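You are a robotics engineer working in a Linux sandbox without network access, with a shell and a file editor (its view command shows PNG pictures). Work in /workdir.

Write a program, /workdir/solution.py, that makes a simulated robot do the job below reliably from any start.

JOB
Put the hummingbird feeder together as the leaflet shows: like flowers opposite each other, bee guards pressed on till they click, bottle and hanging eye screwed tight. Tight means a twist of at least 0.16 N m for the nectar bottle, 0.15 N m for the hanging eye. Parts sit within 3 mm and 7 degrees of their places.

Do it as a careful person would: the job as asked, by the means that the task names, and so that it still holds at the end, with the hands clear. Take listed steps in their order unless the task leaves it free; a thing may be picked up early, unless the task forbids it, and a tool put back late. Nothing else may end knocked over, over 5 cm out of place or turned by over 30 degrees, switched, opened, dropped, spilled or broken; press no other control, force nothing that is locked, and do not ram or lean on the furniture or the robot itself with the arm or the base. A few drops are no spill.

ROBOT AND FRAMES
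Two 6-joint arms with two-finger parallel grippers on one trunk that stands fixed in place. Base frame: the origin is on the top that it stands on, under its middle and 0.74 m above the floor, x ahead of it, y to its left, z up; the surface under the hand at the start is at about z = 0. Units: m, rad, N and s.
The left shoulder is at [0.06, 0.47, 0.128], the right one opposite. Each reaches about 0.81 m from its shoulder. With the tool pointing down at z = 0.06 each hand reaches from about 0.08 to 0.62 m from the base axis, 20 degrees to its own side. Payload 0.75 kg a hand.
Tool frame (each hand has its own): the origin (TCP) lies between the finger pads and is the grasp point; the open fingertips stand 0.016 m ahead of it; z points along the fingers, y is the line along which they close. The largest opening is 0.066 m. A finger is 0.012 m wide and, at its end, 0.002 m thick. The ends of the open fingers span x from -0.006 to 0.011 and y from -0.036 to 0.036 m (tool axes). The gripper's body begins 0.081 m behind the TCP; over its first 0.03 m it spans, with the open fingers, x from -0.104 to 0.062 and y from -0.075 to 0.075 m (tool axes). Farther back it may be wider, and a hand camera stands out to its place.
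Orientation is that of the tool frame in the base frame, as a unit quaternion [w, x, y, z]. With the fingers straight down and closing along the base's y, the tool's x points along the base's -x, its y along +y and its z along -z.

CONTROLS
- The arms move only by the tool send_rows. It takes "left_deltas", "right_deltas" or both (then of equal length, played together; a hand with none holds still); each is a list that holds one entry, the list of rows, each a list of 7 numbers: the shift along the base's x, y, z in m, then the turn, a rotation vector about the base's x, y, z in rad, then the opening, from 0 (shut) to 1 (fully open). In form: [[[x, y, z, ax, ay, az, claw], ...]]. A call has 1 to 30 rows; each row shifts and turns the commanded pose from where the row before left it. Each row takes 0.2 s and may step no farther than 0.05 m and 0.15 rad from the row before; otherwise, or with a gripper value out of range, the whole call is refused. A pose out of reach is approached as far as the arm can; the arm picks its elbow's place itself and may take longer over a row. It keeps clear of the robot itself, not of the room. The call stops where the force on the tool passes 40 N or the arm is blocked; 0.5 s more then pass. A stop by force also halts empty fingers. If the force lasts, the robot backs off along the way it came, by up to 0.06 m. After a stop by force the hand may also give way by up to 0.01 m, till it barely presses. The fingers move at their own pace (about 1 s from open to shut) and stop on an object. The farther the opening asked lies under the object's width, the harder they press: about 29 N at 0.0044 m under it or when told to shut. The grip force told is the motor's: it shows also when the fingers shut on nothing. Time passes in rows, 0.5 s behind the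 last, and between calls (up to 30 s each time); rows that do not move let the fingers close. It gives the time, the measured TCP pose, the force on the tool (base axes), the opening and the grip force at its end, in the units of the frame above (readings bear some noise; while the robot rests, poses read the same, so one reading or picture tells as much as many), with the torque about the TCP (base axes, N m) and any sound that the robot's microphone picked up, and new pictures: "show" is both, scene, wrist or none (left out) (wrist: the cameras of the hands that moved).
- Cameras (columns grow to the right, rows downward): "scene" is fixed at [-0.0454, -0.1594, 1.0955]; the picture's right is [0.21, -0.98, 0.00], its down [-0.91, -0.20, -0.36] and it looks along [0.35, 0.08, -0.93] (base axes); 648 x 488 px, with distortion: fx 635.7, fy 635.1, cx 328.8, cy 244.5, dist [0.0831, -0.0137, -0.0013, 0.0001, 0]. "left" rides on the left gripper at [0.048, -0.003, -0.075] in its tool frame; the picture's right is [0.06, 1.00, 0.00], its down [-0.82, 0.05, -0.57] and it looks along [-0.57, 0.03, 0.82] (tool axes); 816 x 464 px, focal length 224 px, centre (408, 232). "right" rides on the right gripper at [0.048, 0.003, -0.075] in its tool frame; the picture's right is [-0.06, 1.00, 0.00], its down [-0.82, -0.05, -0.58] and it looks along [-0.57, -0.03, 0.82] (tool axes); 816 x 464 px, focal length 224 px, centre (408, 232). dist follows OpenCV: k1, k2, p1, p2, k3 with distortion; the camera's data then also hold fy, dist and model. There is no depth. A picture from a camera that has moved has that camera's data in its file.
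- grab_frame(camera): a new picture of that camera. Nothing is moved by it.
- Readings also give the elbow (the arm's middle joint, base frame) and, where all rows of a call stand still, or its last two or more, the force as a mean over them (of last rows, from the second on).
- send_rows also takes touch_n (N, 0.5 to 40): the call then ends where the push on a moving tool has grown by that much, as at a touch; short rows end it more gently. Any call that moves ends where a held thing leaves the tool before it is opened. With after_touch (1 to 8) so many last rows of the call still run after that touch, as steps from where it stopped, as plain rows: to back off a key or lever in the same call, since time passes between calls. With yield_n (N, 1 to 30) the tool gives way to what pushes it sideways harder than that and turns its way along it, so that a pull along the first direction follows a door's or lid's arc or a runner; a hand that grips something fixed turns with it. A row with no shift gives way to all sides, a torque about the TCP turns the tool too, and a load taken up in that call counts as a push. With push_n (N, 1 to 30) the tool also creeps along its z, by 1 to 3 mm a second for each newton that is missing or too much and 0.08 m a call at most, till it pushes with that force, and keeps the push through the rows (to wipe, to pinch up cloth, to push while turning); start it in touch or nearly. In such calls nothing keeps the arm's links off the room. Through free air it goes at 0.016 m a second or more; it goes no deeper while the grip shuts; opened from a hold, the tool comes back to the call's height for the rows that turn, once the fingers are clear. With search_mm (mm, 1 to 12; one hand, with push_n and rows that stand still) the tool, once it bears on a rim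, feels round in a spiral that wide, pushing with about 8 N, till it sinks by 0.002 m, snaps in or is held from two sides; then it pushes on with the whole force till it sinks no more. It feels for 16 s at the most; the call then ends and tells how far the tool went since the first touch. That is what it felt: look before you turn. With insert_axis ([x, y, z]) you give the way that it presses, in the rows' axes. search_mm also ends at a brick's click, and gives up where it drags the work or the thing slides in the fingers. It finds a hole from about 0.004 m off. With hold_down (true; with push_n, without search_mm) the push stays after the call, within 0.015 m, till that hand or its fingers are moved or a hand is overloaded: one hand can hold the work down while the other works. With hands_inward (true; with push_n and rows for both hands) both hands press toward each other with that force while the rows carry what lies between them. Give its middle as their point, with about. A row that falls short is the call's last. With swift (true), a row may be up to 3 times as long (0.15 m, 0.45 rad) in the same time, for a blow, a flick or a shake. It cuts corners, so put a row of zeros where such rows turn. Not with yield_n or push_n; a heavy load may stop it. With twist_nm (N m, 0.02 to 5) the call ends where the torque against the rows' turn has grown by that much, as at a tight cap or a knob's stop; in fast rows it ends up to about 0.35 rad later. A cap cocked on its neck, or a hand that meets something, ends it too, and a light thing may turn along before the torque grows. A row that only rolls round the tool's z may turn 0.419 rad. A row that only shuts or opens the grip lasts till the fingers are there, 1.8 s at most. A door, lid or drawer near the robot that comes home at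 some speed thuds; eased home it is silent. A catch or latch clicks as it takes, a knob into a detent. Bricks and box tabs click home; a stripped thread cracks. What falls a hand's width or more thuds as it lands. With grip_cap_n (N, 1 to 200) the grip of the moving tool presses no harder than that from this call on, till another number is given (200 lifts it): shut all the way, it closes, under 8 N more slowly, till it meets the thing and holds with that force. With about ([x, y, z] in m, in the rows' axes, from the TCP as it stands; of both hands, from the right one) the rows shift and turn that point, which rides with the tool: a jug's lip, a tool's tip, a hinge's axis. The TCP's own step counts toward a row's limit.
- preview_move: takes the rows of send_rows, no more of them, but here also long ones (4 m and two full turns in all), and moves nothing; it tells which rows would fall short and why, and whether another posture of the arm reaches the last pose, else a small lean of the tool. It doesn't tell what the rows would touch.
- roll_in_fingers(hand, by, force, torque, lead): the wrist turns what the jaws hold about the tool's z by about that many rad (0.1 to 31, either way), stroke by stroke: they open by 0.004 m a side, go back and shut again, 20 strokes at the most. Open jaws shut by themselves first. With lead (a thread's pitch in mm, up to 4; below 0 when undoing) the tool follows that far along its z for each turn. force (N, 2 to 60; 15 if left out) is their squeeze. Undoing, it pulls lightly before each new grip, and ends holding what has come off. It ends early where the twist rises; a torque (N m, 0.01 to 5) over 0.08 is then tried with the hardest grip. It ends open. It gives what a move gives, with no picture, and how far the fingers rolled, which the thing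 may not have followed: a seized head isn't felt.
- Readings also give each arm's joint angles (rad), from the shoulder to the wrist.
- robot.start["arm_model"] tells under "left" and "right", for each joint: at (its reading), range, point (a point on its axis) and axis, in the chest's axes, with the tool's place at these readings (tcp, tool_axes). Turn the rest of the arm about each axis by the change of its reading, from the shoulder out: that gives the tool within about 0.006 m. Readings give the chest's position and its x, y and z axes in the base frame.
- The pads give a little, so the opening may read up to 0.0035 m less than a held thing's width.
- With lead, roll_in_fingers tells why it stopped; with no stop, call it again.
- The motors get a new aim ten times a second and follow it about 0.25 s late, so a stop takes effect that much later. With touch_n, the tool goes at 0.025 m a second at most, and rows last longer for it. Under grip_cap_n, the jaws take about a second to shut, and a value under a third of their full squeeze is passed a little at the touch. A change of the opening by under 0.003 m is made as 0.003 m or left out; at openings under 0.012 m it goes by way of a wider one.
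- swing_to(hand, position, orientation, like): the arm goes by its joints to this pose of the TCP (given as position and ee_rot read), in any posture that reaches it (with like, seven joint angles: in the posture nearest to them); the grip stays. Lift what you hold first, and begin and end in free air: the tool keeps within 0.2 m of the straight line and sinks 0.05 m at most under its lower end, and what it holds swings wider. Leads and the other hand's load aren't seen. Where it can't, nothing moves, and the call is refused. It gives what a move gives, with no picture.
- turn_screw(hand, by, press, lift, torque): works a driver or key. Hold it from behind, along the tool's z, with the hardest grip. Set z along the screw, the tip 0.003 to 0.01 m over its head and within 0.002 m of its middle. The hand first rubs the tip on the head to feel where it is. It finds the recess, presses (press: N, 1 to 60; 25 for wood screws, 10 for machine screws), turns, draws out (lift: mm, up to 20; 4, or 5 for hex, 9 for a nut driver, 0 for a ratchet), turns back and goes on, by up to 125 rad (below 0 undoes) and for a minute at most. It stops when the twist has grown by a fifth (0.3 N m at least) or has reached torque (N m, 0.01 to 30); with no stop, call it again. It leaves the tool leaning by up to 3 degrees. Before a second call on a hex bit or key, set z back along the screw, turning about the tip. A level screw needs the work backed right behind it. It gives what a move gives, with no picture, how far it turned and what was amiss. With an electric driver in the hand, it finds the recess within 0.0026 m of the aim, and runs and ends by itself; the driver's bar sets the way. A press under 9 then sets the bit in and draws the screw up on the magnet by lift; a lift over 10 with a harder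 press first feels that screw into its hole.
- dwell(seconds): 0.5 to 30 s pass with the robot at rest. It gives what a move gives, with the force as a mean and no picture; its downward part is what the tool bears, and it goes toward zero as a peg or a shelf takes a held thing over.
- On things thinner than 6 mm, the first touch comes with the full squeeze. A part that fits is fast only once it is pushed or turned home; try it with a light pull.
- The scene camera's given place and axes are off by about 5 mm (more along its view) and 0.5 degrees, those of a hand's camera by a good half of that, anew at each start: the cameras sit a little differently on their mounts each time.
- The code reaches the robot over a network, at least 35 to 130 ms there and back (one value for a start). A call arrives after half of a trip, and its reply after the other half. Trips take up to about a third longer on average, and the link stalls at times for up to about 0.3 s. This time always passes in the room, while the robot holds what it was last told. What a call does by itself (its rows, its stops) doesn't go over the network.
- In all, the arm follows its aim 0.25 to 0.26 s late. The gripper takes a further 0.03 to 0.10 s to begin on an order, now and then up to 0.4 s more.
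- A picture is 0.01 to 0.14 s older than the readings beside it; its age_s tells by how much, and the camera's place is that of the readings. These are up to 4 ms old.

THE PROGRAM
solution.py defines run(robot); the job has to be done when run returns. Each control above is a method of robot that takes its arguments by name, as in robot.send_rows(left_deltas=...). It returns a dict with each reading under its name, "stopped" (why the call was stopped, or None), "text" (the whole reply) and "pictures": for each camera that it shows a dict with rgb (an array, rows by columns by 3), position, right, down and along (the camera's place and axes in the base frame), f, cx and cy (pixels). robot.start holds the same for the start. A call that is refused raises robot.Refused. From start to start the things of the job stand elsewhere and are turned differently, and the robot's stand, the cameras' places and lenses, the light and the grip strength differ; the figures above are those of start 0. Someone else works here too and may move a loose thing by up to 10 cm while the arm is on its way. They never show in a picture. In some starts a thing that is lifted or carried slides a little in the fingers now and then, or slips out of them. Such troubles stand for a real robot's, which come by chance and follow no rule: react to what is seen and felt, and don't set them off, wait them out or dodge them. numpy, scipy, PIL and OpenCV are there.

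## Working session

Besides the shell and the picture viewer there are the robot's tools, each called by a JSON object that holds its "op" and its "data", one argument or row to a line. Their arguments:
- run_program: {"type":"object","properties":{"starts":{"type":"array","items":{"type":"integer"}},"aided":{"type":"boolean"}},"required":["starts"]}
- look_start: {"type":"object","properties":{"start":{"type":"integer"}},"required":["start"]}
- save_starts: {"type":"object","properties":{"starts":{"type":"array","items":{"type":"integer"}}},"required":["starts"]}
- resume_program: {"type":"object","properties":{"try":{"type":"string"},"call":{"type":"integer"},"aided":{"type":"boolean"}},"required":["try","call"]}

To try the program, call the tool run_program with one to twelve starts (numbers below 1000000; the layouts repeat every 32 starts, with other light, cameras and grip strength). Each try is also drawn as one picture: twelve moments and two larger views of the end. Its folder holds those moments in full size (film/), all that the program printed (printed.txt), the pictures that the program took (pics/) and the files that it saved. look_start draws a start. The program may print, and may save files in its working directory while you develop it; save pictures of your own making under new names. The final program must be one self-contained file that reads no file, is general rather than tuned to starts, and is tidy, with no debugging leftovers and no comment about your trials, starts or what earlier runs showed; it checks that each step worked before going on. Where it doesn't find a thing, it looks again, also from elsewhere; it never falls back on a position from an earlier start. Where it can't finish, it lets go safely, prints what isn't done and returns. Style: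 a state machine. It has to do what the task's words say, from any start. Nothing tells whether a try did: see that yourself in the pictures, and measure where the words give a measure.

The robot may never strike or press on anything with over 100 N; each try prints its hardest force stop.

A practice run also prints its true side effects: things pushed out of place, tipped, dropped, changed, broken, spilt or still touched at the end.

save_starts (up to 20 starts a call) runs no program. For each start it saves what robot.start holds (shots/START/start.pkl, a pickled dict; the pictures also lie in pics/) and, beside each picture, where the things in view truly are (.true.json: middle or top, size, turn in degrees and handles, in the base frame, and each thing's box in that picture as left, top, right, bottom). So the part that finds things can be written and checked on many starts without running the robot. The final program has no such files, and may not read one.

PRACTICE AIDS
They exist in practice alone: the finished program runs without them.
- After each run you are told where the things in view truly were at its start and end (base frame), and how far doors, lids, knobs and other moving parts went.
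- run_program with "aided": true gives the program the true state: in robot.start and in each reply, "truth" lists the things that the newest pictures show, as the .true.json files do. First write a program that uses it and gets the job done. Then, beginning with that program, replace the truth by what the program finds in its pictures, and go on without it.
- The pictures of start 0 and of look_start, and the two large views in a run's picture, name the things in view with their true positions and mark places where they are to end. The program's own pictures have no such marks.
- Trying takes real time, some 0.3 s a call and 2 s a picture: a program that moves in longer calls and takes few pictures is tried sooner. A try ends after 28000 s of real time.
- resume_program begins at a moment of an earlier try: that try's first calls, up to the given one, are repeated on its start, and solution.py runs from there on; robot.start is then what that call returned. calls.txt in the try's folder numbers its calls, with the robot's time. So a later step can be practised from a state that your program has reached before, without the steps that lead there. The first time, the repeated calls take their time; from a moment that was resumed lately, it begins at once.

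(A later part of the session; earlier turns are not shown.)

```bash
cd /workdir; cat src/45_finding.py src/32_kinds.py
```

```text
# ------------------------------------------------------------------ finding

TABLE_X, TABLE_Y = (-0.07, 0.68), (-0.57, 0.57)
ON_TABLE = [0.01, 0.01, 0.001, 0.005, 0.005, 0.2]
HIGH_UP = [0.01, 0.01, 0.005, 0.005, 0.005, 0.2]
WIDE = (16, 10, 6, 4, 3, 2)
SPINS = every(240)


def table_grid(step, z):
    return np.stack(np.meshgrid(np.arange(*TABLE_X, step), np.arange(*TABLE_Y, step), [z], indexing="ij"), -1)[:, :, 0]


def spread(points, count):
    """So many of the points, as far apart as may be."""
    chosen, apart = [0], np.linalg.norm(points - points[0], axis=1)
    while len(chosen) < min(count, len(points)):
        chosen.append(int(np.argmax(apart)))
        apart = np.minimum(apart, np.linalg.norm(points - points[chosen[-1]], axis=1))
    return chosen


class Pattern:
    """Points that show a part's colour when it rests in one way, and points around it that do not."""

    def __init__(self, kind, axes, yaws, step, solids=None, lift=0.0):
        self.pose = shifted(kind.resting(np.zeros(2), axes), UP * lift)
        self.kind, self.yaws, self.step, self.colour = kind, yaws, step * MM, kind.shape_at(self.pose).colour
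        solids = [carry(self.pose, solid) for solid in solids or kind.shape_at(self.pose).solids]
        inside = np.vstack([solid.mean(axis=0) * (1 - share) + solid * share for solid in solids for share in (0.45, 0.8)])
        self.inside = inside[spread(inside, 40)]
        plan = np.zeros((300, 300), np.uint8)
        for solid in solids:
            cv2.fillConvexPoly(plan, cv2.convexHull(np.round(solid[:, 1::-1] / MM + 150).astype(np.int32)), 1)
        away = cv2.distanceTransform(1 - plan, cv2.DIST_L2, 5) - 4 - 0.25 * np.ptp(inside[:, 2]) / MM
        around = (np.argwhere((away > 0) & (away < 2)) - 150) * MM
        self.around = np.c_[around, np.full(len(around), inside[:, 2].mean())][spread(around, 32)]

    def proposals(self, view, count=5):
        """The poses at which the picture best matches the pattern."""
        like = likeness(self.colour, view.rgb)
        anchor = self.inside[np.argmin(np.linalg.norm(self.inside - self.inside.mean(axis=0), axis=1))]
        cells = table_grid(self.step, anchor[2]).reshape(-1, 3)
        values, seen = view.read(like, cells)
        cells = cells[seen & (values > 0.4)]
        cells = cells[::1 + len(cells) * len(self.yaws) // 40000]
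        if not len(cells):
            return []
        places = np.array([cells - about_z(yaw) @ anchor for yaw in self.yaws])
        scores = 0.0
        for sign, points in ((1, self.inside), (-1, self.around)):
            values, seen = view.read(like, places[:, :, None] + np.array([points @ about_z(yaw).T for yaw in self.yaws])[:, None])
            scores = scores + sign * np.sum(values * seen, axis=-1) / (seen.sum(axis=-1) + 1.0) - 9.0 * (seen.mean(axis=-1) < 0.4)
        poses = []
        while len(poses) < count and scores.max() > 0.35:
            k, cell = np.unravel_index(np.argmax(scores), scores.shape)
            poses.append(on_table(*places[k, cell, :2], self.yaws[k]) @ self.pose)
            scores[np.linalg.norm(places - places[k, cell], axis=-1) < 1.5 * self.kind.radius] = 0
        return poses


UPRIGHT, LYING, ON_SHOULDER, UPSIDE_DOWN = np.eye(3), about_y(math.pi / 2), about_y(2.33), np.diag([1.0, -1.0, -1.0])
HOLDER_FLOOR = 0.005
BASE_PATTERN = Pattern(FEEDER_BASE, UPRIGHT, [0.0], 5, BASE.solids[:2])
PATTERNS = [Pattern(PERCH_RING, UPRIGHT, every(32), 4),
            Pattern(NECTAR_BOTTLE, LYING, every(24) / 2, 6, GLASS[1:]),
            Pattern(NECTAR_BOTTLE, UPRIGHT, [0.0], 3, CAP.solids[:1], HOLDER_FLOOR),
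            Pattern(ANT_MOAT, UPRIGHT, [0.0], 3),
            Pattern(PINK_FLOWER, UPRIGHT, every(5) / 5, 2),
            Pattern(WHITE_FLOWER, UPRIGHT, every(5) / 5, 2),
            Pattern(BEE_GUARD, UPRIGHT, [0.0], 2),
            Pattern(HANGING_EYE, about_y(math.radians(104)) @ about_z(math.pi / 2), every(24), 2),
            Pattern(HANGING_EYE, UPRIGHT, every(12) / 2, 2)]


def around_axis(view, image, pose, points):
    """An image's mean at points of a part, for every turn of SPINS about its axis, and whether all were seen."""
    values, seen = view.read(image, carry(pose, np.array([points @ about_z(spin).T for spin in SPINS])))
    return np.sum(values * seen, axis=1) / np.maximum(seen.sum(axis=1), 1), seen.all(axis=1)


def spun_to_spouts(view, pose, riders):
    """The base's pose, turned as little as has the spouts' bores and the parts on them where the picture does."""
    light, scores = np.log(view.rgb.max(axis=-1) + 15), 0.15 * np.cos(SPINS)
    for spout in SPOUTS:
        (bore, seen), (rim, whole) = (around_axis(view, light, pose, circle(r, SPOUT_TOP, spout, 8)) for r in (0.0006, 0.003))
        scores += np.clip(rim - bore, -0.1, 0.6) * seen * whole
    for rider in riders:
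        like, (*_, z, radius) = likeness(rider.shape.colour, view.rgb), rider.kind.discs[1]
        inside, outside = (around_axis(view, like, pose, carry(rider.seat, circle(radius * size, z)))[0] for size in (0.8, 1.2))
        scores += 2 * (inside - outside)
    return pose @ frame(axes=about_z(SPINS[np.argmax(scores)]))


def spun_to_spokes(view, pose):
    spokes = np.vstack([circle(radius, 0.004, count=8) for radius in (0.084, 0.087, 0.09)])
    scores = around_axis(view, 1 - likeness("wood", view.rgb), pose, spokes)[0]
    return pose @ frame(axes=about_z(wrap(SPINS[np.argmax(scores)], math.pi / 4)))


def fit_holes(view, shape, guess, reach):
    """Shifts a small part across its axis till its holes lie on dark spots; a lone one must be ringed by its colour."""
    light, like = np.log(view.rgb.max(axis=-1) + 15), likeness(shape.colour, view.rgb)
    rims, steps = np.array(shape.holes), np.arange(-reach, reach, 0.0002)
    shifts, middles = np.stack(np.meshgrid(steps, steps, [0.0]), -1).reshape(-1, 1, 3), rims.mean(axis=1, keepdims=True)
    lone, best = len(rims) == 1, (NEVER, None)
    for spin in [0.0] if lone else every(6) / len(rims):
        rings = [(middles + (rims - middles) * size).reshape(-1, 3) @ about_z(spin) for size in (0.55, 1.5)]
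        inner, outer = (view.project(carry(guess, shifts + ring)) for ring in rings)
        darker = np.clip(view.sample(outer, light) - view.sample(inner, light), 0.0, 1.0) * ~view.marked(view.hidden, outer)
        tinted = (view.sample(outer, like) - view.sample(inner, like)) * lone
        scores = np.mean(np.sqrt(darker) * (0.5 + tinted), axis=1)
        k = np.argmax(scores)
        found = Fit(guess @ frame(shifts[k, 0]), np.mean((darker[k] > 0.12) & (tinted[k] > -0.05)), darker.shape[1])
        best = max(best, (scores[k], found), key=lambda option: option[0])
    return best[1]


def fit_resting(view, kind, guess):
    """Fits a part that rests on the table: its place and heading."""
    shape = kind.shape_at(guess)
    found = fit(view, shape, guess, HIGH_UP if shape is CAP else ON_TABLE, WIDE)
    if kind is PERCH_RING:
        found = fit(view, RING, spun_to_spokes(view, found.pose), ON_TABLE, (4, 3, 2))
    spin = turn_of(found.pose[:3, :3] @ guess[:3, :3].T)[2]
    found.pose = frame([*found.pose[:2, 3], guess[2, 3]], about_z(spin) @ guess[:3, :3])
    return found


def fit_close(view, kind, guess):
    """Fits a part from close by, where it also shows whether a flower or a guard has fallen over."""
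    def resting(axes):
        return fit_resting(view, kind, kind.resting(carry(guess, kind.middle), axes))

    def sieve_shows(found):
        return kind is BEE_GUARD and fit_holes(view, SIEVE, found.pose, 0.0015).good(0.6)

    first = fit_resting(view, kind, guess)
    if kind not in ON_SPOUTS or first.pose[2, 2] > 0.9 and sieve_shows(first):
        return first
    ways = [about_z(heading(first.pose[:3, 0])) @ way for way in (UPRIGHT, UPSIDE_DOWN)]
    ways += [about_z(yaw) @ way for way in (LYING, ON_SHOULDER) for yaw in every(12) if kind is BEE_GUARD]
    return max([first, *map(resting, ways)], key=lambda found: found.merit * (1 + 0.03 * (found is first) + sieve_shows(found)))


def sightings(view, kind):
    """Fits of this kind of part wherever a picture seems to show one."""
    guesses = [pose for pattern in PATTERNS if pattern.kind is kind for pose in pattern.proposals(view)]
    guesses += [kind.resting(carry(pose, kind.middle), about_z(math.pi) @ pose[:3, :3])
                for pose in guesses if kind.shape_at(pose) is WHOLE_BOTTLE]
    return [found for found in (fit_resting(view, kind, guess) for guess in guesses) if found.good(0.4, 10)]


def support(views, part):
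    """How far the pictures that should show a part bear it out, and the part as the best of them has it."""
    total, best = 0.0, (0.0, part.pose)
    for view in views:
        seen = view.read(view.hidden, carry(part.pose, part.kind.hull))[1].mean()
        if seen > 0.4:
            found = fit_resting(view, part.kind, part.pose)
            steep = unit(view.camera[:3, 3] - part.pose[:3, 3])[2]
            total += (found.agreement - 0.4) * seen * steep ** 2
            best = max(best, (found.agreement ** 2 * seen * steep, found.pose), key=lambda option: option[0])
    return total, Part(part.kind, best[1])


def find_parts(views, kind, count, room):
    """Up to so many parts of a kind that the pictures agree on."""
    candidates, parts = [], []
    for found in sorted((found for view in views for found in sightings(view, kind)), key=lambda found: -found.merit):
        part = Part(kind, found.pose)
        if room.margin(part.place[None])[0] > min(kind.radius / 2, 0.012) and not any(
                norm(part.place - other.place) < 0.006 and part.pose[:3, 2] @ other.pose[:3, 2] > 0.9 for other in candidates):
            candidates.append(part)
    for score, part in sorted((support(views, part) for part in candidates[:8 * count + 12]), key=lambda option: -option[0]):
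        if score > 0.1 and len(parts) < count and all(norm(part.place - other.place) > kind.radius + 0.01 for other in parts):
            parts.append(part)
    return parts


def mosaic(views, z, feature):
    """A feature of the pictures, seen from above at this height and averaged over them, and where any saw it."""
    grid = table_grid(2 * MM, z)
    readings = [view.read(feature(view.rgb), grid) for view in views]
    count = sum(seen.astype(float) for _, seen in readings)
    return grid, sum(values * seen for values, seen in readings) / np.maximum(count, 1), count > 0


def find_leaflet(views):
    """The middle of the leaflet's foot, with its x pointing behind it."""
    grid, white, seen = mosaic(views, 0.0, lambda rgb: likeness("white", rgb))
    evidence, best = (white - 0.4) * seen, (NEVER, None)
    cells = np.stack(np.mgrid[-50:51, -135:136], axis=-1) * 2 * MM
    for yaw in np.radians(np.arange(-12, 13, 2)):
        behind, aside = np.moveaxis(cells @ about_z(yaw)[:2, :2], -1, 0)
        kernel = np.where((behind > 0) & (np.abs(aside) < 0.21), 1.0, -1.0) * (np.abs(behind) < 0.03) * (np.abs(aside) < 0.26)
        score = cv2.filter2D(evidence, -1, kernel, borderType=cv2.BORDER_CONSTANT)
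        cell = np.unravel_index(np.argmax(score), score.shape)
        best = max(best, (score[cell], on_table(*grid[cell][:2], yaw)), key=lambda option: option[0])
    return best[1]


def find_holder(views):
    """The bottle holder shows as a light ring of the table's colour with shade inside and outside of it."""
    grid, light, seen = mosaic(views, 0.017, lambda rgb: np.log(rgb.max(axis=-1) + 15) * likeness("wood", rgb))
    light, score = np.where(seen, light, np.nan), 0.0
    for angle in every(32):
        inner, top, outer = (np.roll(light, np.round(-radius / 2 * about_z(angle)[:2, 0]).astype(int), axis=(0, 1))
                             for radius in (16, 23, 30))
        score = score + np.nan_to_num(np.clip(top - np.maximum(inner, outer), -0.15, 0.15), nan=-0.02)
    return grid[np.unravel_index(np.argmax(score), score.shape)][:2]


TIP = np.array([0.0034, 0.0, 0.0152])


def every(count, first=0.0):
    return first + np.arange(count) * 2 * math.pi / count


class Grip:
    """Where the pads take a part (mm): its width there, the heights on it, and how far behind the fingertips."""

    def __init__(self, width, force, heights, depth, spins=None, aside=0.0, on_axis=False):
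        self.width, self.force, self.spins = width * MM, force, spins
        self.spots = [np.array([0.0, y, z]) * MM for z in heights for y in sorted({aside, -aside})]
        self.pad = TIP * [not on_axis, 0, 1] - UP * depth * MM
        self.opening = min(self.width + 0.018, FULL_OPENING)

    def grasps(self, pose, lean):
        """Poses of the hand in the part's axes that close level."""
        spins = every(24, heading(pose[2, :2])) if self.spins is None else self.spins
        return [frame(about_z(spin) @ spot, hand_axes(spin, lean)) @ frame(-self.pad)
                for spot in self.spots for spin in spins if abs(pose[2, :3] @ about_z(spin)[:, 1]) < 0.2]


class Kind:
    """A sort of part: its looks and grips, upright and lying, and the room it takes (discs of height and radius, mm).

    It may be let go at a tilt of up to slack and still stand; from its head it is turned to the tilt halfway.
    """

    def __init__(self, name, count, shape, discs, grip, lying_grip=None, lying_shape=None, studs=(), slack=0.0, halfway=1.53):
        self.name, self.count, self.shape, self.grip, self.slack, self.halfway = name, count, shape, grip, slack, halfway
        self.lying_shape, self.lying_grip = lying_shape or shape, lying_grip or grip
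        self.discs = np.array([[0, 0, z * MM, r * MM] for z, r in discs] + list(studs))
        self.radius, self.middle = self.discs[:, 3].max(), UP * self.discs[:, 2].max() / 2
        self.hull = np.vstack([circle(r, z, (x, y), 8 if r < 0.05 else 16) for x, y, z, r in self.discs])
        self.skin = np.vstack(self.lying_shape.solids + [circle(r, z, (x, y)) for x, y, z, r in self.discs if r > 0.02 or z == 0])

    def shape_at(self, pose):
        return self.shape if pose[2, 2] > 0.9 else self.lying_shape

    def cylinders(self, pose):
        lean = norm(pose[:2, 2])
        return [(x, y, radius, z + radius * lean)
                for (x, y, z), radius in zip(carry(pose, self.discs[:, :3]), self.discs[:, 3])]

    def resting(self, place, axes):
        """The pose with these axes that touches the table, with the part's middle over place."""
        return frame([*(place[:2] - axes[:2] @ self.middle), -(self.skin @ axes[2]).min()], axes)


FEEDER_BASE = Kind("base", 1, BASE, [(0, 70), (11, 76), (34, 72), (47, 23.5)], Grip(47, 40, [43], 6),
                   studs=[[*spout[:2], SPOUT_TOP, 0.004] for spout in SPOUTS])
PERCH_RING = Kind("perch ring", 1, RING, [(0, 78), (3, 100), (12, 78)], Grip(3.9, 40, [9], 3.5, every(8, math.pi / 8), 76.2))
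PINK_FLOWER, WHITE_FLOWER = (Kind(f"{colour} flower", 2, FLOWERS[colour], [(0, 10.5), (12, 18)],
                                  Grip(35, 25, [8.6], 5.6, every(10, math.pi / 2)), halfway=1.25)
                             for colour in ("pink", "white"))
BEE_GUARD = Kind("bee guard", 4, GUARD, [(0, 7.85), (11, 7.85), (14.5, 4.2)], Grip(15.7, 40, [7], 5), slack=0.28)
NECTAR_BOTTLE = Kind("bottle", 1, CAP, [(0, 18), (17, 23), (48, 29), (70, 29), (91, 29), (112, 29), (122, 23), (141, 3.5)],
                     Grip(58, 40, [100], 14, on_axis=True), Grip(58, 40, [80, 100, 60], 9), WHOLE_BOTTLE)
ANT_MOAT = Kind("ant moat", 1, MOAT, [(0, 23.4), (17.2, 27.7)], Grip(55.4, 15, [16], 10))
HANGING_EYE = Kind("hanging eye", 1, EYE, [(0, 11.4), (11.5, 11.4), (30.7, 17.5), (48, 5)],
                   Grip(22.8, 40, [6.5], 4.5, every(2)), Grip(35, 25, [30.7], 2.5, every(2, math.pi / 2)), slack=0.28)
LOOSE_KINDS = (PERCH_RING, NECTAR_BOTTLE, ANT_MOAT, PINK_FLOWER, WHITE_FLOWER, BEE_GUARD, HANGING_EYE)
ON_SPOUTS = (PINK_FLOWER, WHITE_FLOWER, BEE_GUARD)
RESTS = {PERCH_RING: [UP * RING_SEAT], NECTAR_BOTTLE: [UP * (BOTTLE_SEAT + 0.009)], ANT_MOAT: [UP * MOAT_SEAT],
         HANGING_EYE: [UP * (EYE_SEAT + 0.004)], BEE_GUARD: [spout + UP * GUARD_REST for spout in SPOUTS],
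         **dict.fromkeys((PINK_FLOWER, WHITE_FLOWER), [spout + UP * FLOWER_SEAT for spout in SPOUTS])}
FEEDER_GRIP, EYE_RING_GRIP = Grip(58, 40, [134], 14, on_axis=True), Grip(7, 40, [42], 18, every(2), on_axis=True)


class Part:
    """One part; seat is its pose in the base's axes once it is on, and it is fast once that is checked."""

    def __init__(self, kind, pose):
        self.kind, self.pose, self.seat, self.fast, self.riders = kind, pose, None, False, []

    @property
    def upright(self):
        return self.pose[2, 2] > 0.9

    @property
    def shape(self):
        return self.kind.shape_at(self.pose)

    @property
    def close_shape(self):
        """Its looks in the hand or on the feeder."""
        return CLOSE_EYE if self.kind is HANGING_EYE else self.shape

    @property
    def grip(self):
        if self.kind is HANGING_EYE and self.seat is not None:
            return EYE_RING_GRIP
        if any(rider.kind is NECTAR_BOTTLE for rider in self.riders):
            return FEEDER_GRIP
        return self.kind.grip if self.upright else self.kind.lying_grip

    @property
    def place(self):
        return carry(self.pose, self.kind.middle)[:2]

    @property
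    def whole(self):
        return [self] + self.riders

    @property
    def hull(self):
        return np.vstack([self.kind.hull] + [carry(rider.seat, rider.kind.hull) for rider in self.riders])

    def overlap(self, grasp):
        """How far the hand must back off from a grasp to have its fingertips clear of the part."""
        skin = carry(inverse(grasp), np.vstack([self.kind.skin, self.hull]))
        return TIP[2] - skin[np.hypot(skin[:, 0], skin[:, 1]) < 0.035, 2].min() + 0.012
```

```bash
cd /workdir; cat dev/aid.py dev/build.sh dev/ld.py dev/tr.sh dev/ed.py; ls runs | tail -14
```

```text
import pickle,time,traceback
np.set_printoptions(precision=4, suppress=True, linewidth=200)
LOG=open('log.txt','w'); TXT=open('texts.txt','w'); NCALL=[0]; LINK=[None]; SHOW=[0]; REC=[]; FITS=[]; SHOTS={}
def log(*a): print('#%d'%NCALL[0],*a,file=LOG); LOG.flush()
def mm(v): return (np.asarray(v)*1000).round(1)
NAMES={v:k for k,v in KINDS.items()}
def tp(part,near=None):
    near=part.place if near is None else near
    O=[o for o in LINK[0].reply.get('truth') or [] if o['name']==NAMES[part.kind]]
    if not O: return None
    o=min(O,key=lambda o:norm(np.array(o['centre'][:2])-near[:2])); return 'T(%d %d z%d yaw%d tilt%d)'%(*np.round(np.array(o['centre'][:2])*1000),round(o['foot_top_z'][0]*1000),o['yaw'],o['tilt'])
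def hook(cls,name,before=None,after=None):
    f=getattr(cls,name)
    def g(*a,**k):
        if before: before(*a,**k)
        r=f(*a,**k)
        if after: after(r,*a,**k)
        return r
    setattr(cls,name,g)
def _called(r,self,name,**k):
    NCALL[0]+=1; LINK[0]=self
    extra=[l for l in r['text'].split('\n') if not l.startswith(('left_','left j','right_','right j','chest','t:','stops so far'))] if name!='grab_frame' else []
    side=k.get('hand') or k.get('camera') or ('left' if 'left_deltas' in k else 'right')
    print(f'#{NCALL[0]}',name,{a:(b if 'deltas' not in a else len(b[0])) for a,b in k.items() if a not in('position','orientation','like')},*[self.reply[side+'_'+n] for n in('position','wrist_force','ft_torque','gripper_width','grip_force')],extra,file=TXT); TXT.flush()
    if extra: log('   !',' | '.join(extra)[:230])
hook(Link,'call',after=_called)
hook(Arm,'send',after=lambda r,s,aims,free=True,**o:REC.append(dict(n=NCALL[0],side=s.side,aim=s.aim,q=s.joints,f=s.reading('wrist_force'),m=s.reading('ft_torque'),adrift=s.adrift,free=free,pose=s.pose,lead=s.lead.copy())))
def show(view,items,name):
    im=cv2.resize(np.clip(view.rgb,0,255).astype(np.uint8)[:,:,::-1],None,fx=2,fy=2,interpolation=cv2.INTER_CUBIC)
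    for shape,pose in items:
        P,n,r=view.contour(shape,pose)
        for w in view.project(carry(pose,P)): cv2.circle(im,tuple(np.round((w+.5)*16-4).astype(int)),6,(255,255,0),-1,cv2.LINE_AA,3)
    cv2.imwrite(f'o{NCALL[0]:04d}_{name}.jpg',im[:700,300:1332])
_fit=fit
def fit(view,shape,guess,*a,**k):
    f=_fit(view,shape,guess,*a,**k)
    if SHOW[0]:
        FITS.append((NCALL[0],shape.colour,guess,f.pose,f.agreement))
        name={id(SPOUT):'spout',id(STUD):'stud',id(CLOSE_EYE):'dim',id(CAP):'cap',id(BASE):'base',id(RINGED_BASE):'base'}.get(id(shape),shape.colour)
        show(view,[(shape,f.pose)],name); log('     fit',name,'%.2f/%d'%(f.agreement,f.points),mm(f.pose[:3,3]-guess[:3,3]),np.degrees(turn_of(f.pose[:3,:3]@guess[:3,:3].T)).round(1))
    return f
_fh=fit_holes
def fit_holes(view,shape,guess,reach):
    f=_fh(view,shape,guess,reach); name='spout' if shape is SPOUT else 'sieve'
    if SHOW[0]: FITS.append((NCALL[0],shape.colour,guess,f.pose,f.agreement)); show(view,[(SPOUT if shape is SPOUT else GUARD,f.pose)],name); log('     fit',name,'%.2f/%d'%(f.agreement,f.points),mm(f.pose[:3,3]-guess[:3,3]))
    return f
def _quiet(*a,**k): SHOW[0]=0
def _surveyed(r,sc,views):
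    SHOW[0]=1; log('survey',' '.join('%s(%d %d%s)'%(p.kind.name[:3],*p.place*1000,'' if p.upright else ' lying') for p in [sc.base]+sc.parts if p.seat is None))
hook(Scene,'survey',_quiet,_surveyed)
hook(Calibration,'solve',after=lambda r,c:c.tips and log('calibrated',c.arm.side,len(c.sightings),'agree %d cost %.0f'%(r.agreeing,r.cost),mm(c.errors)))
hook(Scene,'calibrate_both',after=lambda r,sc:log('base',mm(sc.base.place),round(math.degrees(heading(sc.base.pose[:3,0]))),tp(sc.base),[mm(a.zero[0]) for a in sc.arms]))
hook(Handling,'take',lambda h,m:log('TAKE',m.part.kind.name,m.arm.side,'score %.1f'%m.score,mm(m.part.place),'->',mm(m.goal[:3,3]),'tilts',*[round(math.degrees(angle_between((p@m.grasp)[:3,2],-UP))) for p in (m.part.pose,m.goal)]),
     lambda r,h,m:log('  held',mm(m.held[:3,3]-inverse(m.grasp)[:3,3]),'w',m.arm.width,m.arm.reading('grip_force'),tp(m.part)))
hook(Handling,'let_go',lambda h,m,*p:log('  let go',mm((m.arm.pose@m.held)[:3,3]),m.arm.reading('wrist_force')))
hook(Scene,'sight',after=lambda r,sc,a,p:log('  seen',mm(p.place),tp(p)))
hook(Arm,'settle',lambda a,p,*x,**k:setattr(a,'n0',NCALL[0]),lambda r,a,p,*x,**k:log('    settled',NCALL[0]-a.n0,mm((a.pose-p)[:3,3])))
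hook(Mounting,'insert',after=lambda r,s,m,*a,**k:log('  in',mm((m.arm.pose@m.held)[:3,3]-r),m.arm.reading('wrist_force')))
hook(Mounting,'release',after=lambda r,s,m,*a:log('  ON',m.part.kind.name,tp(m.part),tp(s.base)))
hook(Arm,'descend',lambda a,h,*x:setattr(a,'p0',(NCALL[0],a.pose,a.joints)),lambda r,a,h,*x:log('    down',NCALL[0]-a.p0[0],mm((a.pose-a.p0[1])[:3,3]),'short',mm((a.pose-h)[2,3]),a.reading('wrist_force')[2]))
hook(Handling,'slipped',lambda h,m:setattr(m,'h0',m.held),lambda r,h,m:log('    slipped',r,mm((m.held-m.h0)[:3,3]),round(math.degrees(angle_between(m.held[:3,2],m.h0[:3,2])))))
hook(Arm,'bear',after=lambda r,a,q,push,**k:log('    bear',push,mm(a.pose[:3,3]),'roll %.2f lag %.3f'%(a.joints[5],q[5]-a.joints[5]),a.reading('wrist_force'),a.reading('ft_torque')[2],a.width))
hook(Mounting,'catches',after=lambda r,s,m:log('  CATCH',r,tp(m.part)))
hook(Surprise,'__init__',lambda t,*a:log('SURPRISE'))
hook(Trouble,'__init__',lambda t,*a:log('TROUBLE',*a))
ARMS={}
def _shot(r,a): ARMS[a.side]=a; SHOTS[NCALL[0]]=dict(side=a.side,q=r.joints,w=r.width,truth=a.link.reply.get('truth'),**{k:r.picture[k] for k in('f','cx','cy')})
hook(Arm,'shoot',after=_shot)
_run=run
def run(robot):
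    try: (EXPERIMENT if 'EXPERIMENT' in globals() else _run)(robot)
    except Exception: log(traceback.format_exc()); print('CRASH')
    finally: pickle.dump(dict(REC=REC,FITS=FITS,SHOTS=SHOTS,CAL={k:(a.zero,a.seat) for k,a in ARMS.items()}),open('rec.pkl','wb')); log('end',time.process_time())
#!/bin/bash
cd /workdir; cat src/[0-8]*.py dev/true.py dev/aid.py dev/$1.py > solution.py; python3 -c "import ast;ast.parse(open('solution.py').read())"
from lib import *
D=[]
for ri,run in enumerate(sorted(r.split('/')[-1] for r in glob.glob('/workdir/runs/02[67]_start*'))):
    R=[r for r in pickle.load(open(f'/workdir/runs/{run}/rec.pkl','rb'))['REC'] if r['side']=='right']
    for a,b in zip(R,R[1:]):
        if b['free'] and not b['adrift'] and not a['adrift']:
            D.append(np.r_[ri,b['q'],b['aim']-b['q'],b['q']-a['q'],b['lead'].ravel()])
D=np.array(D); np.save('/workdir/tmp/ld.npy',D); q,lag,dq=D[:,1:7],D[:,7:13]*1000,D[:,13:19]
el=UPPER_ARM*np.sin(q[:,1]+UPPER_BEND); wr=FOREARM*np.sin(q[:,1]+q[:,2]); tl=np.sin(q[:,1]+q[:,2]+q[:,4])
for j,x,bins in((1,el+wr+.1*tl,np.arange(.15,.66,.07)),(2,wr+.1*tl,np.arange(.1,.41,.05)),(4,tl,[-1,-.5,-.1,.1,.5,1]),(0,el+wr,[.1,.3,.45,.6])):
    print('joint',j)
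    for lo,hi in zip(bins,bins[1:]):
        m=(x>lo)&(x<hi); print('  %.2f'%lo,*[(int((m&s).sum()),np.percentile(lag[m&s,j],[10,30,50,70,90]).round().astype(int).tolist()) for s in (dq[:,j]<-.02,dq[:,j]>.02) if (m&s).sum()>5])
# tr.sh run nth-trouble lines-before [filter]
grep -v "${4:-zzz}" /workdir/runs/$1/log.txt | cut -c1-165 | awk -v N=$2 -v B=$3 '{L[NR]=$0} /TROUBLE/{c++; if(c==N){for(i=NR-B;i<=NR;i++)print L[i]}}'
def sub(f,a,b,n=1):
    f='/workdir/'+f; s=open(f).read(); assert a in s,(f,a); open(f,'w').write(s.replace(a,b,n))
def between(f,a,b,new):
    f='/workdir/'+f; s=open(f).read(); i=s.index(a); j=s.index(b,i) if b else len(s); open(f,'w').write(s[:i]+new+s[j:])
026_start31
026_start7
027_start1
027_start10
027_start13
027_start17
027_start20
027_start22
027_start26
027_start27
027_start28
027_start3
027_start31
027_start7
```

```bash
cd /workdir; cat src/20_vision.py | sed -n 1,221p
```

```text
# ------------------------------------------------------------------ vision

WOOD = np.array([190.0, 157.0, 116.0], np.float32)


def ramp(value, low, high):
    return np.clip((value - low) / (high - low), 0.0, 1.0)


def tints(rgb):
    r, g, b = rgb[..., 0], rgb[..., 1], rgb[..., 2]
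    return (r - g) / (r + g + 12), (g - b) / (g + b + 12), rgb.max(axis=-1)


def likeness(colour, rgb):
    """How much (0 to 1) white-balanced pixels look like the named colour."""
    warm, sallow, bright = tints(rgb)
    if colour == "red":
        return ramp(warm - 0.5 * np.abs(sallow), 0.13, 0.33)
    if colour == "green":
        return ramp(warm, 0.02, -0.14)
    if colour == "yellow":
        return ramp(sallow - 0.7 * np.abs(warm), 0.17, 0.33)
    if colour == "pink":
        return ramp(sallow, 0.02, -0.04) * ramp(warm, 0.55, 0.42) * ramp(warm, 0.05, 0.15)
    if colour == "ivory":
        return ramp(np.abs(sallow), 0.115, 0.06) * ramp(np.abs(warm - 0.06), 0.25, 0.12) * ramp(bright, 70, 110)
    if colour == "white":
        return ramp(np.abs(warm) + np.abs(sallow), 0.17, 0.08) * ramp(bright, 70, 110)
    if colour == "glossy red":
        glare = ramp(sallow - 0.15 * warm, 0.05, 0.02) * ramp(bright, 175, 205) * ramp(warm, 0.0, 0.03)
        return np.maximum(likeness("red", rgb), glare)
    if colour == "glass":
        return np.maximum(likeness("white", rgb), likeness("red", rgb))
    if colour == "dark":
        return ramp(bright, 150, 90)
    if colour == "dim":
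        return ramp(bright, 150, 90) * ramp(warm, -0.12, -0.02) * ramp(warm, 0.4, 0.25)
    if colour == "black":
        return np.maximum(ramp(bright, 115, 75) * ramp(np.abs(warm) + np.abs(sallow), 0.24, 0.12), ramp(bright, 60, 42))
    return ramp(np.abs(warm - 0.09) + np.abs(sallow - 0.15), 0.2, 0.12)


class Shape:
    """A part as its colour, convex solids whose union makes its outline, and rims of dark holes (at z = 0, underneath)."""

    def __init__(self, colour, solids, holes=()):
        self.colour, self.solids, self.holes = colour, solids, holes


def circle(radius, z, centre=(0.0, 0.0), count=48):
    a = np.linspace(0, 2 * math.pi, count, endpoint=False)
    return np.stack([centre[0] + radius * np.cos(a), centre[1] + radius * np.sin(a), np.full(count, z)], axis=1)


def lathe(profile, centre=(0.0, 0.0), count=48):
    return np.vstack([circle(radius, z, centre, count) for radius, z in profile])


class View:
    """One picture with the camera's pose, white-balanced on the table's wood."""

    def __init__(self, picture, camera):
        self.camera, self.focal = camera, picture["f"]
        self.middle = np.array([picture["cx"], picture["cy"]]) - 0.5
        rgb = np.asarray(picture["rgb"], np.float32)
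        self.size = np.array(rgb.shape[1::-1])
        self.rgb = cv2.GaussianBlur(rgb, (0, 0), 0.6) * (WOOD / self.wood_in(rgb))
        self.hidden = np.zeros(rgb.shape[:2], np.uint8)

    def wood_in(self, rgb):
        v, u = np.mgrid[2:rgb.shape[0]:6, 2:rgb.shape[1]:6]
        pixels, spots = rgb[v, u].reshape(-1, 3), self.on_level(np.stack([u.ravel(), v.ravel()], 1), 0.0)
        warm, sallow, bright = tints(pixels)
        keep = ((np.abs(spots[:, 0] - 0.3) < 0.35) & (np.abs(spots[:, 1]) < 0.55) & (bright > 75)
                & (np.abs(warm - 0.06) < 0.14) & (sallow > -0.06) & (sallow < 0.35))
        return np.median(pixels[keep], axis=0) if keep.sum() > 200 else WOOD

    def project(self, points):
        local = (np.asarray(points) - self.camera[:3, 3]) @ self.camera[:3, :3]
        return self.focal * local[..., :2] / np.maximum(local[..., 2:], 0.004) + self.middle

    def rays(self, pixels):
        flat = (np.asarray(pixels, float) - self.middle) / self.focal
        return np.concatenate([flat, np.ones(flat.shape[:-1] + (1,))], axis=-1) @ self.camera[:3, :3].T

    def on_level(self, pixels, z):
        rays = self.rays(pixels)
        return self.camera[:3, 3] + rays * (z - self.camera[2, 3]) / np.minimum(rays[..., 2:], -1e-6)

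    def sample(self, pixels, image=None):
        grid = pixels.astype(np.float32)
        return cv2.remap(self.rgb if image is None else image, grid[..., 0], grid[..., 1], cv2.INTER_LINEAR,
                         borderMode=cv2.BORDER_REPLICATE)

    def marked(self, mask, pixels):
        """Whether pixels lie in the mask or outside of the picture."""
        whole = np.round(pixels).astype(int)
        inside = np.clip(whole, 0, self.size - 1)
        return (mask[inside[..., 1], inside[..., 0]] > 0) | (whole != inside).any(axis=-1)

    def read(self, image, points):
        """An image's values at these points, and whether each is in plain and steep enough view."""
        pixels = self.project(points)
        whole = np.clip(np.round(pixels).astype(int), 0, self.size - 1)
        offset = points - self.camera[:3, 3]
        steep = (np.hypot(offset[..., 0], offset[..., 1]) < -1.5 * offset[..., 2]) & (offset @ self.camera[:3, 2] > 0.02)
        return image[whole[..., 1], whole[..., 0]], steep & ~self.marked(self.hidden, pixels)

    def outline_of(self, solids, pose):
        mask = np.zeros_like(self.hidden)
        for solid in solids:
            points = carry(pose, solid)
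            points = points[(points - self.camera[:3, 3]) @ self.camera[:3, 2] > 0.004]
            if len(points):
                hull = cv2.convexHull(np.clip(self.project(points), -4000, 4000).astype(np.float32))
                cv2.fillConvexPoly(mask, np.round(hull[:, 0] * 16).astype(np.int32), 1, shift=4)
        return mask

    def without(self, solids, pose, margin=2, spared=()):
        """The same view with these solids hidden."""
        view = copy.copy(self)
        mask = cv2.dilate(self.outline_of(solids, pose), np.ones((2 * margin + 1,) * 2, np.uint8))
        view.hidden = self.hidden | (mask & ~self.outline_of(spared, pose))
        return view

    def contour(self, shape, pose):
        """Visible points of the shape's outline and hole rims, their normals in the picture, and which are rims."""
        mask = self.outline_of(shape.solids, pose)
        height = carry(inverse(pose), self.camera[:3, 3])[2]
        facing = [hole for hole in shape.holes if (height - hole[0, 2] if hole[0, 2] else -height) > 0.02]
        points, normals, rims = [], [], []
        for solid, is_rim in [(s, False) for s in shape.solids] + [(hole, True) for hole in facing]:
            flat = np.clip(self.project(carry(pose, solid)), -4000, 4000)
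            corner = cv2.convexHull(flat.astype(np.float32), returnPoints=False)[:, 0]
            after = np.roll(corner, -1)
            sides = flat[after] - flat[corner]
            lengths = np.linalg.norm(sides, axis=1) + 1e-9
            ends = np.cumsum(lengths)
            marks = np.linspace(0, ends[-1], int(np.clip(ends[-1] / 2.5, 10, 200)), endpoint=False)
            side = np.searchsorted(ends, marks, side="right")
            share = (1 - (ends[side] - marks) / lengths[side])[:, None]
            point = solid[corner[side]] * (1 - share) + solid[after[side]] * share
            normal = sides[side][:, ::-1] * [1, -1] / lengths[side, None]
            where = self.project(carry(pose, point))
            normal *= np.sign(np.sum(normal * (where - flat[corner].mean(axis=0)), axis=1))[:, None]
            seen = ~(self.marked(self.hidden, where + 2 * normal) | self.marked(self.hidden, where - 2 * normal))
            if not is_rim:
                seen &= ~self.marked(mask, where + 1.8 * normal)
            points.append(point[seen])
            normals.append(normal[seen])
            rims.append(np.full(seen.sum(), is_rim))
        return np.vstack(points), np.vstack(normals), np.concatenate(rims)

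    def edges(self, colour, where, normals, rims, reach):
        """How far along the normals the picture's edges lie, and whether one was found."""
        span = 5
        steps = np.arange(-2 * reach - span - 2, 2 * reach + span + 3) / 2
        line = where[:, None] + steps[:, None] * normals[:, None]
        rgb = self.sample(line)
        like, light = likeness(colour, rgb), np.log(rgb.max(axis=-1) + 15)
        signal = np.where(rims[:, None], -1.6 * light, like)
        total = np.cumsum(np.pad(signal, ((0, 0), (1, 0))), axis=1)
        k = np.arange(span + 2, len(steps) - span - 2)
        drop = (total[:, k] - total[:, k - span] - total[:, k + span + 1] + total[:, k + 1]) / span
        drop = np.where(rims[:, None], drop * like[:, k + span], drop)
        blocked = self.marked(self.hidden, line)
        drop *= ~(blocked[:, k - span] | blocked[:, k + span])
        best = np.argmax(drop * np.exp(-0.5 * (steps[k] / (1.2 * reach)) ** 2), axis=1)
        rows = np.arange(len(where))
        found, centre = drop[rows, best] > 0.25, k[best]
        window = rgb[rows[:, None], centre[:, None] + np.arange(-span, span + 1)]
        inner, outer = window[:, :2].mean(axis=1), window[:, -2:].mean(axis=1)
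        contrast = np.sum((inner - outer) ** 2, axis=1)
        mix = np.clip(np.einsum("nsc,nc->ns", window - outer[:, None], inner - outer) / (contrast[:, None] + 1), 0, 1)
        return steps[centre] + (mix.sum(axis=1) - span - 0.5) / 2, found & (contrast > 150)


class Fit:
    """A pose with the share of the visible contour that agrees with it, and how much of it was visible."""

    def __init__(self, pose, agreement=0.0, points=0, spread=None):
        self.pose, self.agreement, self.points, self.spread = pose, agreement, points, spread

    @property
    def merit(self):
        return self.agreement * math.sqrt(self.points)

    def good(self, agreement=0.55, points=16):
        return self.agreement >= agreement and self.points >= points


def fit(view, shape, guess, doubt, reaches=(8, 4, 2, 2), axes=np.eye(3)):
    """Moves a shape onto the picture's edges. doubt: sigmas of the guess's shift and turn along these axes."""
    pose, own = guess, np.kron(np.eye(2), guess[:3, :3].T @ axes)
    weight = own @ np.diag(1 / np.square(doubt)) @ own.T
    for reach in reaches:
        points, normals, rims = view.contour(shape, pose)
        if len(points) < 6:
            return Fit(guess)
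        where = view.project(carry(pose, points))
        offsets, found = view.edges(shape.colour, where, normals, rims, reach)
        if found.sum() < 5:
            return Fit(guess, 0.0, len(points))
        target = (where + offsets[:, None] * normals)[found]
        model, normal = points[found], normals[found]
        for scale in (reach, reach / 2, reach / 3):
            now = view.project(carry(pose, model))
            miss = np.sum((target - now) * normal, axis=1)
            moves = [np.broadcast_to(axis, model.shape) for axis in np.eye(3)] + [np.cross(a, model) for a in np.eye(3)]
            slope = np.stack([np.sum((view.project(carry(pose, model + 1e-5 * m)) - now) * normal, axis=1) / 1e-5
                              for m in moves], axis=1)
            trust = 0.5 / (1 + (miss / scale) ** 2) ** 2
            back = inverse(pose) @ guess
            gain = slope.T @ (slope * trust[:, None]) + weight
            change = np.linalg.solve(gain, slope.T @ (trust * miss) + weight @ np.r_[back[:3, 3], turn_of(back[:3, :3])])
            pose = pose @ frame(change[:3], turn(change[3:]))
    miss = np.sum((target - view.project(carry(pose, model))) * normal, axis=1)
    return Fit(pose, float(np.sum(np.abs(miss) < 1.2)) / len(points), len(points), np.linalg.inv(gain))
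```

```bash
cd /workdir; for s in 1 3 7 10 13 17 20 22 26 27 28 31; do echo "== $s"; grep -E "TROUBLE|!|SURPRISE" runs/027_start$s/log.txt | grep -v "heard: a snap\|heard: a click" | cut -c1-200 | head -20; done
```

```text
== 1
#270    ! heard: snap
#297    ! heard: snap
#324    ! heard: snap
#355    ! heard: snap
#434    ! stopped in row 23 (right hand): the torque grew by the amount asked; the commanded pose is now the measured one
#469    ! stopped in row 3 (right hand): the torque grew by the amount asked; the commanded pose is now the measured one
#597    ! stopped in row 12 (right hand): the torque grew by the amount asked; the commanded pose is now the measured one
== 3
#197 TROUBLE the bee guard is not where it was
#293    ! heard: snap | stopped in row 1 (right hand): the force on the tool passed its limit at 40 N (the readings are from after the stop); the commanded pose is now the measured one
#321    ! heard: snap
#349    ! heard: snap
#381    ! heard: snap
#430    ! stopped in row 22 (right hand): the torque grew by the amount asked; the commanded pose is now the measured one
#569    ! stopped in row 14 (right hand): the torque grew by the amount asked; the commanded pose is now the measured one
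#594    ! stopped in row 1 (right hand): the force on the tool passed its limit at 40 N (the readings are from after the stop); the commanded pose is now the measured one
#602    ! stopped in row 3 (right hand): the torque grew by the amount asked; the commanded pose is now the measured one
== 7
#266    ! heard: snap
#340    ! heard: snap
#384    ! heard: snap
#423    ! heard: snap
#492    ! stopped in row 20 (right hand): the torque grew by the amount asked; the commanded pose is now the measured one
#527    ! stopped in row 3 (right hand): the torque grew by the amount asked; the commanded pose is now the measured one
#547    ! stopped in row 1 (right hand): the force on the tool passed its limit at 40 N (the readings are from after the stop); the commanded pose is now the measured one
#690    ! stopped in row 9 (right hand): the torque grew by the amount asked; the commanded pose is now the measured one
#710    ! stopped in row 1 (right hand): the force on the tool passed its limit at 40 N (the readings are from after the stop); the commanded pose is now the measured one
== 10
#177 TROUBLE the base is not where it was
#262    ! heard: snap
#287 TROUBLE the bee guard does not sit on its place
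#327 TROUBLE a bee guard has not clicked
#367 TROUBLE a bee guard has not clicked
#407 TROUBLE a bee guard has not clicked
#447 TROUBLE a bee guard has not clicked
#487 TROUBLE a bee guard has not clicked
#528 TROUBLE a bee guard has not clicked
== 13
#159 TROUBLE the pink flower does not slide down
#161    ! stopped in row 11 (right hand): the force on the tool passed its limit at 55 N (the readings are from after the stop); the commanded pose is now the measured one
#161 TROUBLE the right arm was stopped: stopped in row 11 (right hand): the force on the tool passed its limit at 55 N (the readings are from after the stop); the commanded pose is now the measured on
#300 TROUBLE no loose pink flower or white flower is to be seen
#382 TROUBLE no loose pink flower or white flower is to be seen
#464 TROUBLE no loose pink flower or white flower is to be seen
#528 TROUBLE no loose pink flower or white flower is to be seen
#591 TROUBLE no loose pink flower or white flower is to be seen
#654 TROUBLE no loose pink flower or white flower is to be seen
== 17
#258    ! heard: snap
#288    ! heard: snap
#316    ! heard: snap
#351    ! heard: snap
#416    ! stopped in row 22 (right hand): the torque grew by the amount asked; the commanded pose is now the measured one
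#451    ! stopped in row 3 (right hand): the torque grew by the amount asked; the commanded pose is now the measured one
#583    ! stopped in row 10 (right hand): the torque grew by the amount asked; the commanded pose is now the measured one
#618    ! stopped in row 3 (right hand): the torque grew by the amount asked; the commanded pose is now the measured one
== 20
#242    ! heard: snap
#276    ! heard: snap
#308    ! heard: snap
#344    ! heard: snap
#408    ! stopped in row 23 (right hand): the torque grew by the amount asked; the commanded pose is now the measured one
#443    ! stopped in row 2 (right hand): the torque grew by the amount asked; the commanded pose is now the measured one
#526 TROUBLE the fingers do not hold the hanging eye rightly
#601    ! stopped in row 10 (right hand): the torque grew by the amount asked; the commanded pose is now the measured one
== 22
#248    ! heard: snap
#284    ! heard: snap
#315    ! heard: snap
#347    ! heard: snap
#419    ! stopped in row 23 (right hand): the torque grew by the amount asked; the commanded pose is now the measured one
#566    ! stopped in row 10 (right hand): the torque grew by the amount asked; the commanded pose is now the measured one
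#601    ! stopped in row 3 (right hand): the torque grew by the amount asked; the commanded pose is now the measured one
== 26
#227    ! heard: snap
#255    ! heard: snap
#284    ! heard: snap
#316    ! heard: snap
#375    ! stopped in row 21 (right hand): the torque grew by the amount asked; the commanded pose is now the measured one
#410    ! stopped in row 2 (right hand): the torque grew by the amount asked; the commanded pose is now the measured one
#532    ! stopped in row 12 (right hand): the torque grew by the amount asked; the commanded pose is now the measured one
#567    ! stopped in row 3 (right hand): the torque grew by the amount asked; the commanded pose is now the measured one
== 27
#222    ! heard: snap
#249    ! heard: snap
#276    ! heard: snap
#283 TROUBLE the bottle is not where it was
#366 TROUBLE no loose bee guard is to be seen
#445 TROUBLE no loose bee guard is to be seen
#509 TROUBLE no loose bee guard is to be seen
#572 TROUBLE no loose bee guard is to be seen
#635 TROUBLE no loose bee guard is to be seen
#698 TROUBLE no loose bee guard is to be seen
== 28
#232    ! heard: snap
#260    ! heard: snap
#286    ! heard: snap
#317    ! heard: snap
#381    ! stopped in row 23 (right hand): the torque grew by the amount asked; the commanded pose is now the measured one
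#510    ! stopped in row 11 (right hand): the torque grew by the amount asked; the commanded pose is now the measured one
== 31
#85 TROUBLE the base is not where it was
#213    ! stopped in row 1 (right hand): the force on the tool passed its limit at 40 N (the readings are from after the stop); the commanded pose is now the measured one
#213 TROUBLE the right arm was stopped: stopped in row 1 (right hand): the force on the tool passed its limit at 40 N (the readings are from after the stop); the commanded pose is now the measured one
#319 TROUBLE the base is not where it was
#401    ! heard: snap
#431    ! heard: snap
#460    ! heard: snap
#490    ! heard: snap
#554    ! stopped in row 23 (right hand): the torque grew by the amount asked; the commanded pose is now the measured one
#688    ! stopped in row 14 (right hand): the torque grew by the amount asked; the commanded pose is now the measured one
#723    ! stopped in row 3 (right hand): the torque grew by the amount asked; the commanded pose is now the measured one
#758    ! stopped in row 2 (right hand): the torque grew by the amount asked; the commanded pose is now the measured one
```

```bash
cd /workdir; bash dev/tr.sh 027_start31 1 25 ; echo; bash dev/tr.sh 027_start31 2 25; echo;  bash dev/tr.sh 027_start31 3 25
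```

```text
#54 calibrated left 10 agree 8 cost 191 [  0.    2.8  -6.2  35.   11.8 -68.3   5.2   0.6  -6.6  -2.1  -1.7   1.2]
#71 calibrated right 8 agree 8 cost 22 [ -0.    2.1  -9.   49.4  58.8 -57.8  -3.4  -2.5   1.9  -7.    5.4  -0.4]
#74 base [346.9 -18.7] 3 T(348 -17 z0 yaw94 tilt0) [np.float64(-8.9), np.float64(-31.9)]
#74 survey bas(382 20) per(269 347) bot(322 -184 lying) ant(379 -422) pin(172 -171) pin(233 -3) whi(243 175) whi(561 -288) bee(264 -60) bee(415 -283) bee(357 -314) b
#74 TAKE perch ring left score 4.0 [269.4 347.7] -> [382.8  20.8  32.5] tilts 0 0
#76      fit green 0.85/952 [ 0.3 -0.8  0.8] [-0.   0.2  0. ]
#76      fit green 0.85/956 [ 0. -0.  0.] [-0.   0.1  0. ]
#76   seen [269.7 346.8] T(270 349 z0 yaw-107 tilt0)
#78      fit green 0.74/949 [0.3 0.1 0.8] [ 0.2  0.5 -0.3]
#78      fit green 0.74/943 [ 0.1 -0.  -0. ] [ 0.   0.1 -0. ]
#78   seen [270.  346.9] T(270 349 z0 yaw-107 tilt0)
#79     settled 1 [-0.2 -0.2 -0.1]
#83      fit green 0.69/675 [ 0.4 -1.   1.4] [-0.2 -0.  -0.6]
#83   held [-0.3 -1.  -2.1] w 0.003 31.3 T(272 346 z25 yaw-108 tilt0)
#85      fit green 0.66/687 [-0.3  0.   0.3] [ 0.1  0.4 -0. ]
#85      fit base 0.03/169 [-0.6 -4.6  2.1] [ 0. -0.  0.]
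#85 TROUBLE the base is not where it was

#177 TAKE ant moat right score 4.2 [ 378.9 -422.2] -> [ 260. -315.   -0.] tilts 0 0
#180      fit green 1.00/130 [1.1 0.3 1.7] [-0.  -0.  -1.9]
#180   seen [ 380.1 -421.9] T(388 -419 z0 yaw-138 tilt0)
#182      fit green 1.00/170 [0.6 0.1 1.6] [0.  0.1 0.6]
#182   seen [ 380.6 -421.8] T(388 -419 z0 yaw-138 tilt0)
#183     settled 1 [-0.3 -0.7 -0.3]
#187      fit green 0.77/154 [-0.5  0.1  0.4] [0.4 2.  0.1]
#187   held [ 0.6  0.  -1.3] w 0.0521 13.4 T(388 -418 z23 yaw-138 tilt0)
#189      fit green 0.92/155 [0.3 0.1 1.5] [ 0.6 -1.4  0.1]
#192     down 3 [ -5.4   3.5 -24.2] short -1.1 13.2
#192   let go [ 258.4 -313.1   -1.1] [-2.2 -3.8 13.2]
#195      fit green 1.00/160 [-0.4  1.1  1.3] [-0.  0. -0.]
#195   seen [ 258.  -311.9] T(263 -312 z0 yaw-107 tilt0)
#195 TAKE base right score 1.5 [347.1 -17.9] -> [ 470. -420.    0.] tilts 0 0
#197      fit base 0.95/293 [-0.5 -1.2  0.3] [-0.1  0.2 -0.8]
#197   seen [346.6 -19.1] T(349 -17 z0 yaw94 tilt0)
#199      fit base 0.96/269 [0.6 0.2 0.6] [-0.4 -0.1  0.1]
#199   seen [347.2 -18.9] T(349 -17 z0 yaw94 tilt0)
#201     settled 2 [0.2 1.1 1.3]
#205      fit base 0.93/265 [-0.2 -0.3  0.6] [-0.3  0.   0.2]
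#205   held [ 0.5  0.4 -0.6] w 0.0475 30.5 T(348 -20 z12 yaw94 tilt1)
#208      fit base 0.94/266 [-0.  -0.2 -0.1] [-0.2  0.   0.1]
#212     down 4 [  1.4  -0.1 -20.4] short 2.2 16.8
#212   let go [ 471.1 -419.9    2.3] [-5.9  0.4 16.8]
#213    ! stopped in row 1 (right hand): the force on the tool passed its limit at 40 N (the readings are from after the stop); the commanded pose is now the measure
#213 TROUBLE the right arm was stopped: stopped in row 1 (right hand): the force on the tool passed its limit at 40 N (the readings are from after the stop); the com

#304     slipped False [0. 0. 0.] 0
#304   in [ 0.7  0.1 -8.7] [1.3 0.3 4.7]
#305     down 1 [-0.8  1.1 -9.5] short 1.8 5.6
#305   let go [ 522.  -429.5   39.5] [3.6 0.4 5.6]
#308      fit base 1.00/161 [-0.4  0.1  3.7] [-0.2  0.2  0.6]
#308      fit ivory 0.81/127 [-0.3  0.2 -0.3] [-0.3 -0.4 -0.7]
#308      fit ivory 0.78/129 [-0.2  0.3 -0.4] [  0.7  -0.4 -23.9]
#308      fit ivory 0.79/126 [-0.5  0.1 -0.1] [-1.1 -0.  22.6]
#308   ON white flower T(528 -424 z34 yaw155 tilt0) T(477 -415 z0 yaw125 tilt0)
#308 TAKE white flower right score 2.9 [244.4 175.9] -> [ 419.7 -409.1   55. ] tilts 24 24
#310      fit ivory 0.95/86 [ 1.2  0.7 -0.2] [-0.   0.  -1.1]
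#310      fit ivory 0.97/86 [ 1.2  0.7 -0.2] [-0.  0. -0.]
#310      fit ivory 0.68/88 [1.8 4.1 0.8] [ 0.  -0.  -0.9]
#310   seen [245.6 176.7] T(243 178 z0 yaw135 tilt0)
#312      fit ivory 0.94/107 [-0.1 -0.2 -0.8] [-0.   0.   0.1]
#312      fit ivory 0.94/107 [-0.1 -0.2 -0.8] [-0.  0.  0.]
#312      fit ivory 0.64/111 [0.4 2.2 2.1] [ 0.1 -0.  -0.6]
#312   seen [245.6 176.4] T(243 178 z0 yaw135 tilt0)
#313     settled 1 [ 0.4  0.7 -1.5]
#317      fit ivory 0.93/97 [-0.4  0.6 -1.7] [-0.6 -0.2  0.5]
#317   held [-0.3  0.5  1.1] w 0.0342 24.3 T(243 178 z26 yaw136 tilt0)
#319      fit ivory 0.95/99 [-0.4  0.2 -0.5] [ 0.1  0.3 -0. ]
#319      fit base 0.64/42 [ 0.  -4.2  7.2] [ 0.   0.1 -3.1]
#319      fit base 0.92/37 [ 0.4 -0.6 -1.4] [ 0.   0.  -0.2]
#319      fit base 0.50/54 [-0.4  1.4 -1.1] [-0.   0.  -0.9]
#319 TROUBLE the base is not where it was
```

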